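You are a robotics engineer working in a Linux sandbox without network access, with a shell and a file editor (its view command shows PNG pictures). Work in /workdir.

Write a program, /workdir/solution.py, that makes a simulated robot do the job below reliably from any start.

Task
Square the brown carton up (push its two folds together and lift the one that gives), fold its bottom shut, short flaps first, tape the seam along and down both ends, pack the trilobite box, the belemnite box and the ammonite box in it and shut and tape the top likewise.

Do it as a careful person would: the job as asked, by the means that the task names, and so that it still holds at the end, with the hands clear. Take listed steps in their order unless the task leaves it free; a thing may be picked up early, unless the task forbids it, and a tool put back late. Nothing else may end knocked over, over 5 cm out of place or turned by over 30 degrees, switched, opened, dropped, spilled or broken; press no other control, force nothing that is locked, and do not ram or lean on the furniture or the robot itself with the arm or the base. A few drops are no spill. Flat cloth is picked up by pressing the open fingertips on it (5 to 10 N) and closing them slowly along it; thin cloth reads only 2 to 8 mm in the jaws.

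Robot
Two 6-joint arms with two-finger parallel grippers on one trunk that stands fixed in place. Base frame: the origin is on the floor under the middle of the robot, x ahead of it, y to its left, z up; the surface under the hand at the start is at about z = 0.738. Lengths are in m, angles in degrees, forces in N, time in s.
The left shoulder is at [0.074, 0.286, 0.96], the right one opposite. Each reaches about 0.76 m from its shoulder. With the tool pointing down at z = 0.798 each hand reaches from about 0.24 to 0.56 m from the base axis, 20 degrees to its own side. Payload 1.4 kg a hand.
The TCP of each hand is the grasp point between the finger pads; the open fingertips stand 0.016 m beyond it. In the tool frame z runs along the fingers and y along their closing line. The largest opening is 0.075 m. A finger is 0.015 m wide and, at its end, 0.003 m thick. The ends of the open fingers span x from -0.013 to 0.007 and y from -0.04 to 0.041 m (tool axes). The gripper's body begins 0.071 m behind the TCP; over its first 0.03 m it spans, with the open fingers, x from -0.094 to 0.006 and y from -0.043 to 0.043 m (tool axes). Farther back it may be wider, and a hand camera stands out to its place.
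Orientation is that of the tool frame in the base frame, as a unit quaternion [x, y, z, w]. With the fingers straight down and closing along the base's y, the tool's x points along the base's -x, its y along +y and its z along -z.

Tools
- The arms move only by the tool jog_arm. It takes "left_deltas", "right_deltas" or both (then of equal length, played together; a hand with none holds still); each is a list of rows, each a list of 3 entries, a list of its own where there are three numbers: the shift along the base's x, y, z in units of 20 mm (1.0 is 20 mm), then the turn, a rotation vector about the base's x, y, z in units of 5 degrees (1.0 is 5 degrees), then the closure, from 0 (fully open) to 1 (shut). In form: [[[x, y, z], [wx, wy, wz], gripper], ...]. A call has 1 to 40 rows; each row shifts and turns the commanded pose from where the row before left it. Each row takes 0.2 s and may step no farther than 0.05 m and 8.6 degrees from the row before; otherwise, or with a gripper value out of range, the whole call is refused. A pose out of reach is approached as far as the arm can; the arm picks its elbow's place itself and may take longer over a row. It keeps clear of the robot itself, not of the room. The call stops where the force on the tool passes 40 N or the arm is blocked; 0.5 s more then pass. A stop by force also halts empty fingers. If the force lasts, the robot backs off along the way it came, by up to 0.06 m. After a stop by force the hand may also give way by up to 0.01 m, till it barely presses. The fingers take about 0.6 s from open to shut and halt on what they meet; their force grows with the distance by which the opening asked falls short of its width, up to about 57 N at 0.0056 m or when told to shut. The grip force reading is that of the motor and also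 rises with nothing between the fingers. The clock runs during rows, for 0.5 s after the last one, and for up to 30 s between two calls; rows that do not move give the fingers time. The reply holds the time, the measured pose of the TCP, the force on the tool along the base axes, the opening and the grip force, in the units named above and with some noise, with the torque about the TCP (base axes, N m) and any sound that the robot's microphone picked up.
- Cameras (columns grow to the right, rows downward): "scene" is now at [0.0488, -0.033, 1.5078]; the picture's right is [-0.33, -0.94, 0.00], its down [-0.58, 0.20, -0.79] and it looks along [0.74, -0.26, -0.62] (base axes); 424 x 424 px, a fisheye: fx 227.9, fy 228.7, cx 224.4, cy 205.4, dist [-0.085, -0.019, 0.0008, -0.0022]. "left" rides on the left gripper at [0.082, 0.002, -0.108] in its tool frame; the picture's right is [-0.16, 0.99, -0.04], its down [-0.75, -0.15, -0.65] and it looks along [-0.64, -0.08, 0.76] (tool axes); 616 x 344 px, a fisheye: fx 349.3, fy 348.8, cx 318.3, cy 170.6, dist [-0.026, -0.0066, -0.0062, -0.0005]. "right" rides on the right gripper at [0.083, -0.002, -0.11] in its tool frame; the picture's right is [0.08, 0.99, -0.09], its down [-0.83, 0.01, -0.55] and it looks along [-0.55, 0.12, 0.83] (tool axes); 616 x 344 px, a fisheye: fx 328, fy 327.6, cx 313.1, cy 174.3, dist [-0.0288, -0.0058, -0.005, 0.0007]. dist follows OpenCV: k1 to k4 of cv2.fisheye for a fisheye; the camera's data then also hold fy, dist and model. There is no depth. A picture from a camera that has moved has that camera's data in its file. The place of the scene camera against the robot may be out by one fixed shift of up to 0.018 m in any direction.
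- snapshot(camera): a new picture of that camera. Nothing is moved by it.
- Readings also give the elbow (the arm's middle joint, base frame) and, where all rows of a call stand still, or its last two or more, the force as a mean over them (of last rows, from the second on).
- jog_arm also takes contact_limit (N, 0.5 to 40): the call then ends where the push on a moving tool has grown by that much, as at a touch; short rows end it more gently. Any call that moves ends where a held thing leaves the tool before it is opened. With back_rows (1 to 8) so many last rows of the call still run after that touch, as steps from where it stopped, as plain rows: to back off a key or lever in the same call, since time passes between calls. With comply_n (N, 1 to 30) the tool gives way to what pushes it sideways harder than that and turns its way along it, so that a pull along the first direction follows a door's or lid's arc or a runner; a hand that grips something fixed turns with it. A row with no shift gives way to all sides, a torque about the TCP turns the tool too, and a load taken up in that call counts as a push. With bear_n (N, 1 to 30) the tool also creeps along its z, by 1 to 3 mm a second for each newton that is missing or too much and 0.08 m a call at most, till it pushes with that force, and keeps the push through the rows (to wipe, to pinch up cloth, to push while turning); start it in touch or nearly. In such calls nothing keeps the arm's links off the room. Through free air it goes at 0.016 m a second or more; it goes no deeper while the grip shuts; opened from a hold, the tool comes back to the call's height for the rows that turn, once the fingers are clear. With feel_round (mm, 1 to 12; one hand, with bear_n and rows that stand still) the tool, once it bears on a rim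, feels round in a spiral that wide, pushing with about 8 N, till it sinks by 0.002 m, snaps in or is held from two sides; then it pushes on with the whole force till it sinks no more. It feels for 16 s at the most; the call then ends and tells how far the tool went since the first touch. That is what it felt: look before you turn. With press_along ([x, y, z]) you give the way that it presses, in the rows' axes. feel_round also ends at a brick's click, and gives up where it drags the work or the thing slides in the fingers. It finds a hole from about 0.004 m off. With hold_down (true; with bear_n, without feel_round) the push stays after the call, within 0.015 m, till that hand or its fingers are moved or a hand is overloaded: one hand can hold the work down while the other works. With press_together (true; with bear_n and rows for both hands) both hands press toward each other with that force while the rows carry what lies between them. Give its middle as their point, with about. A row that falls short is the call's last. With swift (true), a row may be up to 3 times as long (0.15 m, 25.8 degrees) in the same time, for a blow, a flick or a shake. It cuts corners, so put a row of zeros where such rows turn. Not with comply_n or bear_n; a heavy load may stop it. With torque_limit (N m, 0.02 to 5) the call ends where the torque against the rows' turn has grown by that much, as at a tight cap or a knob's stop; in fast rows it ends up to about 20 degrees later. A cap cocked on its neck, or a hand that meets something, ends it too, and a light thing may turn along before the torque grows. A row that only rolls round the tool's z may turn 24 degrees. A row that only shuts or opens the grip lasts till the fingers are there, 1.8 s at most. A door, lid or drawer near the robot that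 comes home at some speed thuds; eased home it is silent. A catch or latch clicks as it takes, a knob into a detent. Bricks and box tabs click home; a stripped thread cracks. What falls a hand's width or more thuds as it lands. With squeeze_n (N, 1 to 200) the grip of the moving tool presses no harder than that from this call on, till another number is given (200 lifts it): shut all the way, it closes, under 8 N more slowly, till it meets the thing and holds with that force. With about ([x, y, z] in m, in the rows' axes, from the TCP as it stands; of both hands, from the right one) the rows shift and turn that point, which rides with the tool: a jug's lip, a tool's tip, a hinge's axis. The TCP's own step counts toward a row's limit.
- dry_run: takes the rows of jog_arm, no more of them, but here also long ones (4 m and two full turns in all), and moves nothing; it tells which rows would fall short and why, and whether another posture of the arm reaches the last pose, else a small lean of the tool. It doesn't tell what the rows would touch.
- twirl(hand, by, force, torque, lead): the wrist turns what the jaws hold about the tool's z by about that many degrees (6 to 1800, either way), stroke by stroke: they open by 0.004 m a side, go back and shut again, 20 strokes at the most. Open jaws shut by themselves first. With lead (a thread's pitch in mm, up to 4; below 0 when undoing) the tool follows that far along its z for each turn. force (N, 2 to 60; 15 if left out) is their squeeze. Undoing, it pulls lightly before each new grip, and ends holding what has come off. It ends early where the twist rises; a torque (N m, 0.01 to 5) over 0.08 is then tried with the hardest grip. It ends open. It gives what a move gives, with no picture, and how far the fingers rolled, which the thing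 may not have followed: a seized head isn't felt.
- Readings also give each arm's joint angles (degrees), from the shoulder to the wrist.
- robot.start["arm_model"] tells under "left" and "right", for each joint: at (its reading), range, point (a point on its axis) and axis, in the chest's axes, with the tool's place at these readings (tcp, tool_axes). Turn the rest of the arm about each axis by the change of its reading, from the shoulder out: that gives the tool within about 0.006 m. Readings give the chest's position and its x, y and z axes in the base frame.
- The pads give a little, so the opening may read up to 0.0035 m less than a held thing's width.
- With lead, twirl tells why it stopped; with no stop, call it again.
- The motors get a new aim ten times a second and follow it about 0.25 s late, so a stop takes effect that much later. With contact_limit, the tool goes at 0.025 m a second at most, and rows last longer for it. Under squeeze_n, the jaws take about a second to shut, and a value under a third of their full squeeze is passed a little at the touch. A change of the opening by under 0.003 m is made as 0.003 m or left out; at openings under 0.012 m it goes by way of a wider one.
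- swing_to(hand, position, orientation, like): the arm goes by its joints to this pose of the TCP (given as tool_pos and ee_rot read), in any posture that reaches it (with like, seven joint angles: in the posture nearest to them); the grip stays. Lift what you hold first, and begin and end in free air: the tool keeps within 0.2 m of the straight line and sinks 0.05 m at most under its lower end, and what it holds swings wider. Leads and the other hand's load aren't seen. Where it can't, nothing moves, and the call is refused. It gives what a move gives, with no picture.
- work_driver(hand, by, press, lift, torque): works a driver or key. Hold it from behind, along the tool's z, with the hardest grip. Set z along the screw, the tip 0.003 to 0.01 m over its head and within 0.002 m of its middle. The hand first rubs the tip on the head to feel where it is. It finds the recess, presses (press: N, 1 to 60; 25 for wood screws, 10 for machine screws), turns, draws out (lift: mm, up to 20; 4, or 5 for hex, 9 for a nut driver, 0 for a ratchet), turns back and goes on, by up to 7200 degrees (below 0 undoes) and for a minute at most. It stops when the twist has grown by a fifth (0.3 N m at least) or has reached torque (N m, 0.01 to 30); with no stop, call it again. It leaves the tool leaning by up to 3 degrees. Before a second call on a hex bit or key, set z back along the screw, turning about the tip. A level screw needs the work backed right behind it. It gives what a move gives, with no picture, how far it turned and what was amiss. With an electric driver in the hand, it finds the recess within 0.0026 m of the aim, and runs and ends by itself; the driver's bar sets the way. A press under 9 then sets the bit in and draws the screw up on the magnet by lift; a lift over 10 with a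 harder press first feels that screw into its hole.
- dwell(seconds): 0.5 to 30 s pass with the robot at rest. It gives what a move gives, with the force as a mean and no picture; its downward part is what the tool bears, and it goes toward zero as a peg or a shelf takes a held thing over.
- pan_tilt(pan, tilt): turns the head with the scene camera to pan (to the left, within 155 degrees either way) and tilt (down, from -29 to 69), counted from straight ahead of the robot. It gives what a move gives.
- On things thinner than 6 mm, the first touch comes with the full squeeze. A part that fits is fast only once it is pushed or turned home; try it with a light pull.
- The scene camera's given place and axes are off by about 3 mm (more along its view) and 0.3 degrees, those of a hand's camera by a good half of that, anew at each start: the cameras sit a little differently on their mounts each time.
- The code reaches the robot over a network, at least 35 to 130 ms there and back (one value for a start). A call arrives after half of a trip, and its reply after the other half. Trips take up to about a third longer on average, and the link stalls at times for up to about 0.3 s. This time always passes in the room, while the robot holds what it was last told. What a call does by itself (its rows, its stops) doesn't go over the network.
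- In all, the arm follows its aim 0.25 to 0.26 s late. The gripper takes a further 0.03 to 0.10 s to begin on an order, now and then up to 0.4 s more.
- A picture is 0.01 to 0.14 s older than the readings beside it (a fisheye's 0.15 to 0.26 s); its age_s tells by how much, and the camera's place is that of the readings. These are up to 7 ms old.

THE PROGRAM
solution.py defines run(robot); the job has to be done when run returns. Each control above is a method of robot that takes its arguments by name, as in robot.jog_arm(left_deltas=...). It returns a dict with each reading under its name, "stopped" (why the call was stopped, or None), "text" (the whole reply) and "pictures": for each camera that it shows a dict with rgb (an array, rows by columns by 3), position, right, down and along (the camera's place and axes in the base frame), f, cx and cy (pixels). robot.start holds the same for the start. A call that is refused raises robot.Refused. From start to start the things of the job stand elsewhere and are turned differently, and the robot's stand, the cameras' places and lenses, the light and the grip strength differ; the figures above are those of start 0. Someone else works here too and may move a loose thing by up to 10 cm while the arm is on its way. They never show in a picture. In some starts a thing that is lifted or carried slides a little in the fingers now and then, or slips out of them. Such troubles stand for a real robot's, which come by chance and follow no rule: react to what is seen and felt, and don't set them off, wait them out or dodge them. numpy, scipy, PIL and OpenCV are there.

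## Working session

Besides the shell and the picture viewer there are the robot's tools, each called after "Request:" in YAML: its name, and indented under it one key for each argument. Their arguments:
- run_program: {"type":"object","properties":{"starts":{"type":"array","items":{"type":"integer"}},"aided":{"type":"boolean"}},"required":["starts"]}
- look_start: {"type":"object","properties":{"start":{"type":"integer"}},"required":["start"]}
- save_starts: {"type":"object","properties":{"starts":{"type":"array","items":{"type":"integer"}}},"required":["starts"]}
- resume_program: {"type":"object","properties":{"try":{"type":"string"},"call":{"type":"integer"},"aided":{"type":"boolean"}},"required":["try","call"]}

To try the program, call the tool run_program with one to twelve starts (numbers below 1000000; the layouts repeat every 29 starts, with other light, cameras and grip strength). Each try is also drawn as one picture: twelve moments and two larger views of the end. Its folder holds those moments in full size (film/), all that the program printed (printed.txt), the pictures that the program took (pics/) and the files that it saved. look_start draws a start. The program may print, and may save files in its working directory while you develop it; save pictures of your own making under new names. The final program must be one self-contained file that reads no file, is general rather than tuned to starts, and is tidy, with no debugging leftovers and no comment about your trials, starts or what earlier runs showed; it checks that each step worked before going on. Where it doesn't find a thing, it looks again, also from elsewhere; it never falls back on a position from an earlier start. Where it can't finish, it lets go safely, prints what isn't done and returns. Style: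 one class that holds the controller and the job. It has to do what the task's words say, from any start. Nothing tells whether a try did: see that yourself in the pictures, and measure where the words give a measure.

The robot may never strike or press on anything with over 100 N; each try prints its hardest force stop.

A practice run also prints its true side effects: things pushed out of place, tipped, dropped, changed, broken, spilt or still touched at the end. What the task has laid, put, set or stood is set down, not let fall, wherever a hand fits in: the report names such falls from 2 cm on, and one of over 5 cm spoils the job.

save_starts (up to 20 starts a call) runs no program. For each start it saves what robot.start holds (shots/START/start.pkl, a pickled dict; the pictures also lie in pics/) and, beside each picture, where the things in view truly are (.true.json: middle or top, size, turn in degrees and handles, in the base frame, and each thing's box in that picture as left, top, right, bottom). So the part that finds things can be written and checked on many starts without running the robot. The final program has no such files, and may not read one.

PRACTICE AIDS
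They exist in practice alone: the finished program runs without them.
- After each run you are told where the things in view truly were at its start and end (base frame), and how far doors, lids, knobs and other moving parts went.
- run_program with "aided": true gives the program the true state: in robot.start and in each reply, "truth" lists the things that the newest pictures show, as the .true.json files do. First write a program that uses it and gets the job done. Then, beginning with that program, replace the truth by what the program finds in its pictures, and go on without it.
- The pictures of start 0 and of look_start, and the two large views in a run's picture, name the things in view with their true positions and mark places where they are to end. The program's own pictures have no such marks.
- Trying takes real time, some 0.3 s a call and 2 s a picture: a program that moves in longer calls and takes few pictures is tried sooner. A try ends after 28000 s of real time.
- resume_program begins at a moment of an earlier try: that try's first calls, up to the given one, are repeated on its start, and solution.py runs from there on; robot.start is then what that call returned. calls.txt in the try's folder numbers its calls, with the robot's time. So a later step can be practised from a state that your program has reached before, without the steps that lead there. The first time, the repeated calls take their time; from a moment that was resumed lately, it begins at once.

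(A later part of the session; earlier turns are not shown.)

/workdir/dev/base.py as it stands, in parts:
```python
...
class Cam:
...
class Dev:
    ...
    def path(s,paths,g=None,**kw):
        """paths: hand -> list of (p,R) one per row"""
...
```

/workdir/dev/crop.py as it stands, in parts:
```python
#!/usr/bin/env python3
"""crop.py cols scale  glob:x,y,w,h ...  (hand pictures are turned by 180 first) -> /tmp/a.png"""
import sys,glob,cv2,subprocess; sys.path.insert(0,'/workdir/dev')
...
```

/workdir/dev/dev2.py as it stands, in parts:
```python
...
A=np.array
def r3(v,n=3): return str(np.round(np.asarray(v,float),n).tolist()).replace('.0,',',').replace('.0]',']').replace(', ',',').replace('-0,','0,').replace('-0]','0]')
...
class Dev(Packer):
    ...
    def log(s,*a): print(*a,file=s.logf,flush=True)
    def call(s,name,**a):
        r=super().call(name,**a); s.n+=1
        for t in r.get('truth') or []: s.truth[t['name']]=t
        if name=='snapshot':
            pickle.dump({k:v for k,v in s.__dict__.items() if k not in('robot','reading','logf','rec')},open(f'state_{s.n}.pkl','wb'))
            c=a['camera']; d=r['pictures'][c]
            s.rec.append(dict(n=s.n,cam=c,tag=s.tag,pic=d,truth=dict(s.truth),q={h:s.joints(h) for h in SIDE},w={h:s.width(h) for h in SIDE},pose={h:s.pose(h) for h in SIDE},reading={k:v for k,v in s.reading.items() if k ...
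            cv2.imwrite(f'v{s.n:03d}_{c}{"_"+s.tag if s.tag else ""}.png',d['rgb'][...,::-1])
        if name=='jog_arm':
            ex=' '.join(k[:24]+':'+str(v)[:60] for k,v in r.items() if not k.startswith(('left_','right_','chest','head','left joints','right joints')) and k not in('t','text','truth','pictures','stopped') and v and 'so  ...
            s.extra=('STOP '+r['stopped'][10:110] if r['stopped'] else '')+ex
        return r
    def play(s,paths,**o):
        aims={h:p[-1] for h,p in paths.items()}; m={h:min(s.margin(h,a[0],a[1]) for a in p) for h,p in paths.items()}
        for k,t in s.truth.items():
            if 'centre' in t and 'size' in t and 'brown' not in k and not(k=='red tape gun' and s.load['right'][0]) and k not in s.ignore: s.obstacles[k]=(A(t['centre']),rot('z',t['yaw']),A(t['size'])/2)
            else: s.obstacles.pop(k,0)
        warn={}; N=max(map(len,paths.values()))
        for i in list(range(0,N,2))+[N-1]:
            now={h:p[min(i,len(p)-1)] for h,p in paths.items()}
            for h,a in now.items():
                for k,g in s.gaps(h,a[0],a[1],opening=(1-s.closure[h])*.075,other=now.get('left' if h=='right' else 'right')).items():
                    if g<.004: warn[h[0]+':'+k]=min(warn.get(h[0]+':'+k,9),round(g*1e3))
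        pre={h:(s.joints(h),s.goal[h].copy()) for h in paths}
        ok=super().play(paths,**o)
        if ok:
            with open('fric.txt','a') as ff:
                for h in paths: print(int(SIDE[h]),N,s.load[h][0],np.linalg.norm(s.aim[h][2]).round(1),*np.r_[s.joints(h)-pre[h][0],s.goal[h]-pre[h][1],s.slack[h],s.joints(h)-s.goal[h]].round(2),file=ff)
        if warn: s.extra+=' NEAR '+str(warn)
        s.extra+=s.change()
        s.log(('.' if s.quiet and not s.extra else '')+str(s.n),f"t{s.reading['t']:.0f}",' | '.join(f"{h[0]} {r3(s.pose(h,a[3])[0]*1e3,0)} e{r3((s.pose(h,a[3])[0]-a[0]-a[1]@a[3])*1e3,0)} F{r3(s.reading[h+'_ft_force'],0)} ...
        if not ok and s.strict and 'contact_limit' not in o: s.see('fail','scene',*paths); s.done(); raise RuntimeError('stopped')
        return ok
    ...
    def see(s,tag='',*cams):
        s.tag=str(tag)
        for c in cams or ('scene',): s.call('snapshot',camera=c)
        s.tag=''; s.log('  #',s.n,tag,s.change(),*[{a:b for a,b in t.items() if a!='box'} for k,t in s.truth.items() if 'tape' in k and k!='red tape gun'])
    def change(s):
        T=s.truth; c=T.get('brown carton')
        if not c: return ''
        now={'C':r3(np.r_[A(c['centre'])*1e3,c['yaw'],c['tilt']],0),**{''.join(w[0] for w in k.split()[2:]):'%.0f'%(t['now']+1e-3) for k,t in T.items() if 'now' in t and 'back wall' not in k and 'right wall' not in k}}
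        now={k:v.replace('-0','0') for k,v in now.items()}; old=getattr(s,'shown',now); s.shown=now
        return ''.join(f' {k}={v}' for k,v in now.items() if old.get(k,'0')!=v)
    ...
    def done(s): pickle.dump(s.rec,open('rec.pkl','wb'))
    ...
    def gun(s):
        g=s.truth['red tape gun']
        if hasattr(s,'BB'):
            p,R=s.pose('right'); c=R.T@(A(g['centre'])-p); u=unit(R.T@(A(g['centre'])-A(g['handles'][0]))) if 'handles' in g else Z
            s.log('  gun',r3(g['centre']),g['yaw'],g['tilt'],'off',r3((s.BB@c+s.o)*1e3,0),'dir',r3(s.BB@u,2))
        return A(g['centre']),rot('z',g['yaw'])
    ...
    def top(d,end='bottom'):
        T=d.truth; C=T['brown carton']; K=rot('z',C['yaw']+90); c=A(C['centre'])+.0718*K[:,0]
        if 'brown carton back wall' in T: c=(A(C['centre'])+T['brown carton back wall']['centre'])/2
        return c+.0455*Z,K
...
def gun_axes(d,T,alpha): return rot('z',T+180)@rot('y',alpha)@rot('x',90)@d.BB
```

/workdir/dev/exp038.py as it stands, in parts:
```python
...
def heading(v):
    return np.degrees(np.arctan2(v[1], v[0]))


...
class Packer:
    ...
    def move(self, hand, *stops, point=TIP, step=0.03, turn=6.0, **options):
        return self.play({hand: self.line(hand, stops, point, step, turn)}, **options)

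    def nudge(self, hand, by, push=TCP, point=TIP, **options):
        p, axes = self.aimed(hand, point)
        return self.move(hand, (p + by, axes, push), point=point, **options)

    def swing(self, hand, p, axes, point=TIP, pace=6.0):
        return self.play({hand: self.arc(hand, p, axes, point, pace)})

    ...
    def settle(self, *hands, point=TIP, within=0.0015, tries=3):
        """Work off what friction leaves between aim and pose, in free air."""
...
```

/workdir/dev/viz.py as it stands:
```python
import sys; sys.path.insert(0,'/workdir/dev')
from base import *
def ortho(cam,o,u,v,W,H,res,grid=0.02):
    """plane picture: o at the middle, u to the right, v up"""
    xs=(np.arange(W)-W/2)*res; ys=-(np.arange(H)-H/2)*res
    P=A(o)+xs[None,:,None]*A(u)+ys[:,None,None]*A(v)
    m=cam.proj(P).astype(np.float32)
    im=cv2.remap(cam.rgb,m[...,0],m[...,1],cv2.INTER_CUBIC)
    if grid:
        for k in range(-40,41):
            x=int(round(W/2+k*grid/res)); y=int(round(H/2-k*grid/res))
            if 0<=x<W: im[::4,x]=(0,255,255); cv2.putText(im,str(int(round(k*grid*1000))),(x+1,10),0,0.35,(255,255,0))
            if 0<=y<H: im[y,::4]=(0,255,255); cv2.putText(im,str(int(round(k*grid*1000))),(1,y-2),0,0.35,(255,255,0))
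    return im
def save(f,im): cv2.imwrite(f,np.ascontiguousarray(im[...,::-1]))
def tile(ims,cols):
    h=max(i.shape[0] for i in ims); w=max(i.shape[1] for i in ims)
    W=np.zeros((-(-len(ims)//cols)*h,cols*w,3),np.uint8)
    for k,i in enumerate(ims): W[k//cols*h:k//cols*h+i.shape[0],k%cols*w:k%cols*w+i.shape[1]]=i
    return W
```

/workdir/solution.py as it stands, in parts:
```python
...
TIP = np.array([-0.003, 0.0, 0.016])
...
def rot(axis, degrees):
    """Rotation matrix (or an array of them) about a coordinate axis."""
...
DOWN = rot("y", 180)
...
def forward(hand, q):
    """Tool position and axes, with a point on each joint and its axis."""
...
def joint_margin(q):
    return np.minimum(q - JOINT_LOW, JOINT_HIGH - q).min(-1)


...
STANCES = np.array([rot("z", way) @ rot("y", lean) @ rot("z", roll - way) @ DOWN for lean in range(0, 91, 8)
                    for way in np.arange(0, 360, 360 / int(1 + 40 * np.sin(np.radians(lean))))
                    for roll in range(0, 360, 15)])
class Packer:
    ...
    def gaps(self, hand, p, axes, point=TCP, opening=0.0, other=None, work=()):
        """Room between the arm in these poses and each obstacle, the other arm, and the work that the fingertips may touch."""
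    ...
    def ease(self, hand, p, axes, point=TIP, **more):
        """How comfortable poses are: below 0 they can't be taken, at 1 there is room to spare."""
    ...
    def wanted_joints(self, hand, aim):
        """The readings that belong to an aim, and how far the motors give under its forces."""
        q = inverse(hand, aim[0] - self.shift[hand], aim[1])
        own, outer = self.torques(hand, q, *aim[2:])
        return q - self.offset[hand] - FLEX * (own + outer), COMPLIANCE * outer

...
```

```bash
cd /workdir && cat > dev/lay.py <<'EOF'
import sys,json,pickle; sys.path.insert(0,'/workdir/dev')
from viz import *
ims=[]; res=.0055; W,H=250,130
def px(p): return (int(W/2-(p[1]+.15)/res),int(H/2-(p[0]-.48)/res))
for s in range(29):
    st=pickle.load(open(f'/workdir/shots/{s}/start.pkl','rb')); T={}
    for c in ('scene','left','right'):
        t=json.load(open(f'/workdir/shots/{s}/pics/000_{c}.true.json')); t=t if isinstance(t,list) else t.get('things',t)
        T.update({x['name']:x for x in t})
    im=ortho(Cam(st['pictures']['scene']),[.48,-.15,.74],[0,-1,0],[1,0,0],W,H,res,0)
    for k,col in (('brown carton',(255,255,0)),('loan board',(0,255,255)),('red tape gun',(255,0,0)),('carton leaflet',(255,255,255))):
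        if k not in T: continue
        t=T[k]; a=np.radians(t['yaw']); u=A([np.cos(a),np.sin(a)]); v=A([-u[1],u[0]]); c=A(t['centre'][:2]); h=A(t['size'][:2])/2
        if 'brown' in k: c=c+.07*u; h=[.17,.115]
        cv2.polylines(im,[A([px(c+i*h[0]*u+j*h[1]*v) for i,j in((1,1),(1,-1),(-1,-1),(-1,1))])],True,col)
    for y in (.3,-.3): cv2.circle(im,px([.06,y]),int(.53/res),(0,200,0))
    cv2.putText(im,str(s),(2,12),0,.5,(255,255,0),2); im[:,0]=0; im[0]=0; ims.append(im)
save('/tmp/a.png',tile(ims,5))
EOF
python3 dev/lay.py
```

```text
(no output)
```

View /tmp/a.png

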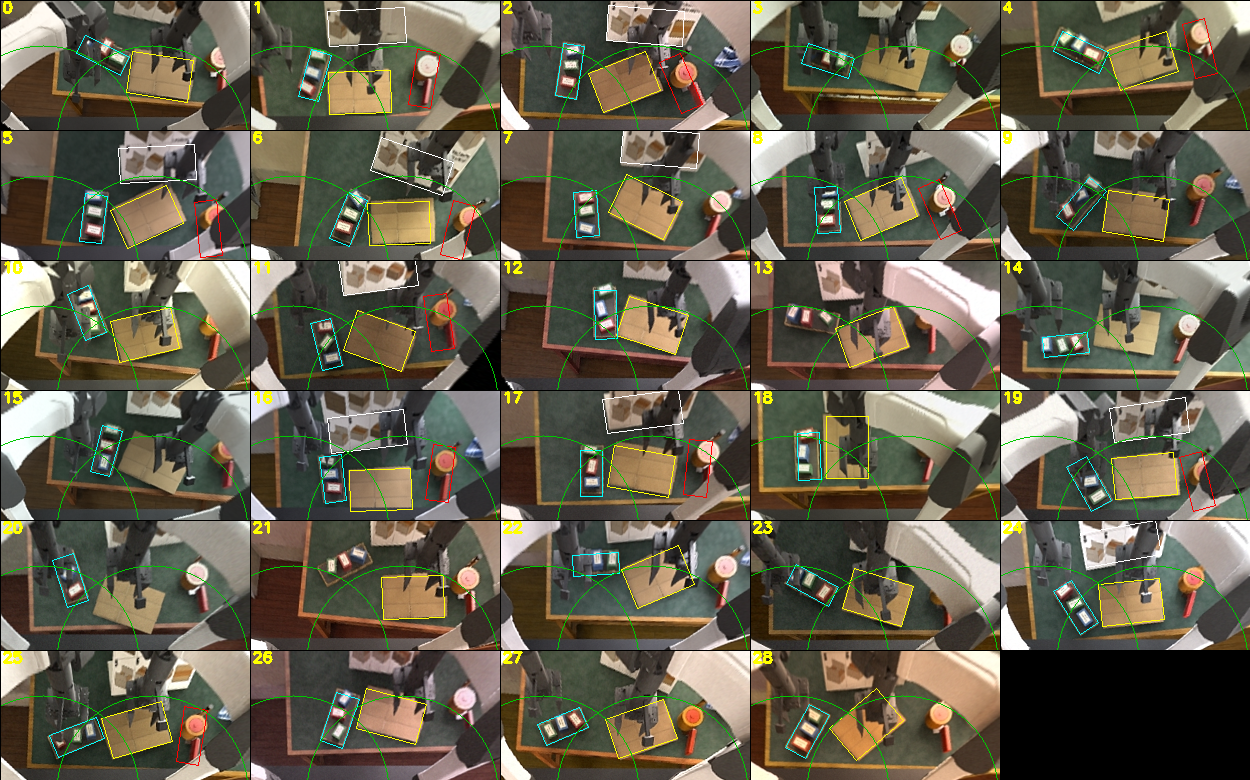

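```bash
cd /workdir && cat > /tmp/s1.py <<'EOF'
import sys; sys.path.insert(0,'/workdir')
import solution as S, numpy as np, pickle
from solution import *
class R: start=pickle.load(open('/workdir/shots/17/start.pkl','rb'))
d=Packer(R); d.reading=dict(d.reading,right_grip_width=.022,left_grip_width=0)
BB=rot('y',-float(sys.argv[1]))@DOWN@rot('z',180); o=A([-.045,-.0175,-.005]); ro=BB.T@(A([.136,-.048,0])-o)
d.load['right']=(4.5,BB.T@(A([.03,0,0])-o))
def G(T,al): return rot('z',T+180)@rot('y',al)@rot('x',90)
def gunboxes(p,g):
    c=p-g@A([.141,-.05,0]); return [(c+g@A(m),g,A(h)) for m,h in (([-.09,-.0175,-.005],[.063,.012,.02]),([.034,.0075,0],[.05,.05,.028]),([.12,-.035,0],[.033,.027,.028]))]
def cmd(h,p,ax,pt,F):
    q,g=d.wanted_joints(h,(p-ax@pt,ax,F,pt)); return forward(h,q-g)[:2],joint_margin(q-g)
ST=STANCES[::2]
for zt in (.915,.838):
  d.obstacles['table']=(A([.5,0,.64]),np.eye(3),A([1,1,.1]))
  print('top',zt)
  for cy in (-.12,-.2,-.28):
    for cx in (.33,.40,.47,.54):
      out=[]
      for T in (45,60,75,90,105,120,135,150):
        a=rot('z',T)[:,0]; c=A([cx,cy,zt]); P=lambda y,z:c+y*a+z*Z
        m=lambda y,z,al:d.ease('right',P(y,z),(G(T,al)@BB)[None],ro,other=False)[0]
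        m0=min(m(-.116,-.04,88),m(-.116,0,88),m(-.1,.016,88))
        best=(-9,0,0)
        if m0>0:
          for al in (-10,10,35,60,80):
            m1=min(m(.116,0,al),m(.116,-.045,al))
            if m1<=max(0,best[0]): continue
            rc=[cmd('right',P(.116,z),G(T,al)@BB,ro,-6*a) for z in (0,-.045)]
            for y in (-.05,0,.06):
              e=np.min([d.ease('left',P(y,.003),ST,other=(P(.116,z)-G(T,al)@BB@ro,G(T,al)@BB),work=gunboxes(P(.116,z),G(T,al))+[(c-.08*Z,rot('z',T),A([.1,.07,.065]))]) for z in (0,-.045)],0)
              for j in np.argsort(-e)[:4]:
                lc,lm=cmd('left',P(y,.003),ST[j],TIP,-12*Z+2*a)
                g=min(d.gaps('left',*lc,other=r[0])['arm'] for r in rc)
                best=max(best,(min(e[j],m1,m0,(g+.01)/.025,(lm+8)/15),al,y))
        out.append('    -     ' if best[0]<0 else '%3.1f/%3d/%-2d'%(*best[:2],best[2]*100))
      print(cy,cx,' '.join(out))
EOF
time python3 /tmp/s1.py 12
```

```text
top 0.915
-0.12 0.33     -          -          -          -          -      0.5/ 80/-5 1.0/ 35/0  0.7/ 35/6 
-0.12 0.4     -      0.3/ 80/0  0.2/ 80/0  0.4/ 80/0  0.5/ 10/6  0.9/ 10/0  1.0/ 35/0  0.6/ 35/0 
-0.12 0.47     -      0.1/ 80/6  0.8/ 80/-5 0.6/ 80/-5 0.8/ 10/-5 0.6/ 10/0  0.8/ 60/-5 0.8/ 60/0 
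-0.12 0.54     -          -      0.8/ 80/-5 0.7/ 80/-5 0.8/-10/6  0.0/ 80/0  0.5/ 10/0  0.9/ 35/-5
-0.2 0.33     -          -          -          -          -      0.8/ 60/-5 0.9/ 35/0      -     
-0.2 0.4     -          -          -      0.4/ 80/0  0.3/ 10/0  0.7/ 10/0  0.8/ 35/0      -     
-0.2 0.47     -      0.8/ 80/-5 0.8/ 80/-5 0.7/ 80/-5 0.3/ 80/-5 0.4/ 10/0  0.8/ 35/0  0.4/ 80/-5
-0.2 0.54     -      0.9/ 80/-5 0.8/ 80/-5 0.7/-10/6  0.3/ 60/0      -      0.2/ 35/0      -     
-0.28 0.33     -          -          -          -      0.2/ 60/0  0.7/ 35/0      -          -     
-0.28 0.4     -          -      0.1/ 80/6  0.6/ 60/0      -      0.3/ 35/0      -          -     
-0.28 0.47 0.7/ 80/0  0.7/ 80/-5 0.8/ 60/0  0.5/ 60/0      -          -          -      0.2/ 80/0 
-0.28 0.54 0.6/ 80/-5 0.4/ 80/-5 0.5/ 60/0  0.3/ 35/6      -          -          -          -     
top 0.838
-0.12 0.33     -          -          -          -          -      0.6/ 80/-5 0.9/ 60/0  0.2/ 35/6 
-0.12 0.4     -      0.3/ 80/0  0.3/ 80/0  0.4/ 80/-5 0.5/ 35/0  0.4/ 80/-5 1.0/ 60/-5 0.5/ 80/-5
-0.12 0.47     -      0.5/ 80/0  0.8/ 80/-5 0.6/ 80/-5 0.4/ 80/-5 0.1/ 60/0  1.0/ 35/0  0.8/ 80/-5
-0.12 0.54     -      0.3/ 80/0  0.8/ 80/-5 0.6/ 80/-5 0.9/ 10/0  0.0/ 80/0  0.4/ 60/0  0.7/ 60/-5
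-0.2 0.33     -          -          -          -          -      0.8/ 60/-5 0.2/ 35/6      -     
-0.2 0.4 0.3/ 80/0      -          -      0.4/ 80/0  0.0/ 80/0  0.4/ 60/0  0.2/ 35/6      -     
-0.2 0.47 0.4/ 80/0  0.9/ 80/-5 0.8/ 60/-5 0.6/ 80/-5 0.3/ 60/0  0.2/ 60/0  0.5/ 60/0  0.5/ 80/-5
-0.2 0.54     -      1.0/ 80/-5 0.8/ 60/-5 0.6/ 60/-5 0.3/ 60/0      -      0.2/ 35/0  0.4/ 60/0 
-0.28 0.33     -          -          -          -      0.1/ 60/0  0.2/ 35/0      -          -     
-0.28 0.4     -          -      0.1/ 80/0  0.5/ 60/0      -      0.2/ 35/0      -          -     
-0.28 0.47 0.7/ 80/0  0.8/ 60/0  0.8/ 60/0  0.5/ 60/0      -          -      0.0/ 60/0  0.0/ 80/0 
-0.28 0.54 0.6/ 80/-5 0.6/ 60/0  0.5/ 60/0  0.3/ 60/0      -          -          -          -     
real	0m43.679s
user	0m41.656s
sys	0m1.979s
```

```bash
cd /workdir && cat >> dev/dev2.py <<'EOF'
def gunboxes(p,g):
    c=p-g@A([.141,-.05,0]); return [(c+g@A(m),g,A(h)) for m,h in (([-.09,-.0175,-.005],[.063,.012,.02]),([.034,.0075,0],[.05,.05,.028]),([.12,-.035,0],[.033,.027,.028]))]
EOF
cat <<'EOF' | dev/mk2.sh
def run(robot):
    d=Dev(robot,'041',165); l,r='left','right'; d.strict=False
    c,K=d.top(); T=heading(K[:,1]); a=K[:,1]; ro=d.roller+d.BB.T@[-.009,.003,0]
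    P=lambda y,z,x=0:c+y*a+z*Z+x*K[:,0]
    G=lambda al:gun_axes(d,T,al)
    def go(*st,step=.005): d.move(r,*[(P(y,z),G(al),F) for y,z,al,F in st],point=ro,step=step,turn=3)
    go((-.125,-.05,90,0*a)); d.settle(r,point=ro,within=.003)
    go((-.116,-.05,90,6.5*a),(-.116,0,90,6.5*a))
    go((-.116,0,90,0*a),(-.116,.025,90,0*a),(-.094,.025,85,0*a)); d.settle(r,point=ro,within=.003); d.gun()
    go((-.094,.016,85,-7*Z)); d.see('t0',l); d.gun()
    go((0,.016,80,-7*Z+a))
    d.nudge(l,.0*Z); d.nudge(l,.04*Z+.03*a); d.closure[l]=1
    R=G(80); g=R@d.BB.T; box=[(c-.08*Z,K,A([.07,.1,.065]))]; d.reading=dict(d.reading,left_grip_width=0)
    best=(-9,)
    for y in (-.05,-.025,0):
        e=np.min([d.ease(l,P(y,.003+up),STANCES,TIP+back*Z,other=(P(yy,z)-R@ro,R),work=gunboxes(P(yy,z),g)+box) for yy,z,up,back in ((.116,0,0,0),(.116,-.045,0,0),(.1,.016,.01,0),(.1,.016,.01,.05),(.1,.016,.01,.1),(.1,.016,.01,.15))],0)
        best=max(best,(e.max(),y,int(e.argmax())))
    S=STANCES[best[2]]; d.log('!',best,r3(S[:,2]),r3(S[:,0])); H=P(best[1],.003)
    d.nudge(l,.04*Z+.1*a); d.swing(l,H+.01*Z-.3*S[:,2],S); d.see('wait',l,'scene')
    go((.096,.016,80,-7*Z+a)); d.see('end',l); d.gun()
    d.move(l,(H+.01*Z,S),step=.02); d.see('in',l,'scene'); d.move(l,(H,S,-12*Z))
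    go((.096,.016,80,0*Z),(.1,.025,80,0*Z),(.125,.025,80,0*Z),(.125,-.006,80,0*Z)); d.settle(r,point=ro,within=.003); d.see('w0',l); d.gun()
    go((.116,-.006,80,-6*a)); d.see('w1',l); d.gun()
    for z in (-.02,-.035,-.05):
        go((.116,z,80,-6*a)); d.see('w',l); d.gun()
    go((.116,z,80,0*a),(.15,z,80,0*a)); d.nudge(l,0*Z); d.move(l,(H+.01*Z,S),(H+.01*Z-.3*S[:,2],S),step=.02); d.see('out',l)
    d.done()
EOF
python3 dev/fake.py 041 165
```

```text
! (np.float64(0.5510132475138122), -0.05, 5807) [0.937,-0.304,-0.174] [-0.181,0.004,-0.983]
196 t214 l [225,-142,978] w0 q[87,18,116,-15,157,28]  NEAR {'l:arm': -6}
```

```bash
cd /workdir && sed -i 's/d.swing(l,H+.01\*Z-.3\*S\[:,2\],S);/d.swing(l,A([.40,.1,.97]),S); d.move(l,(H+.01*Z-.2*S[:,2]+[0,.1,0],S),(H+.01*Z-.2*S[:,2],S),step=.02);/; s/-.3\*S/-.2*S/' solution.py && python3 dev/fake.py 041 165
```

```text
! (np.float64(0.5510132475138122), -0.05, 5807) [0.937,-0.304,-0.174] [-0.181,0.004,-0.983]
197 t214 l [317,-173,961] w0 q[75,29,107,-25,145,19]  NEAR {'l:arm': -6}
```

```bash
cd /workdir && sed -i 's/d.move(l,(H+.01\*Z-.2\*S\[:,2\]+\[0,.1,0\],S),(H+.01\*Z-.2\*S\[:,2\],S),step=.02);/d.move(l,(H+.01*Z-.24*S[:,2]+[0,.06,-.02],S),step=.02);/' solution.py && python3 dev/fake.py 041 165
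```

```text
! (np.float64(0.5510132475138122), -0.05, 5807) [0.937,-0.304,-0.174] [-0.181,0.004,-0.983]
176 t214 l [282,-107,939] w0 q[78,19,128,-34,148,20]  NEAR {'l:stand': 4}
181 t214 l [512,-236,912] w0 q[57,63,58,-14,127,11]  NEAR {'l:stand': 2, 'l:arm': -6}
197 t214 l [317,-173,961] w0 q[75,29,107,-25,145,19]  NEAR {'l:arm': -6}
```

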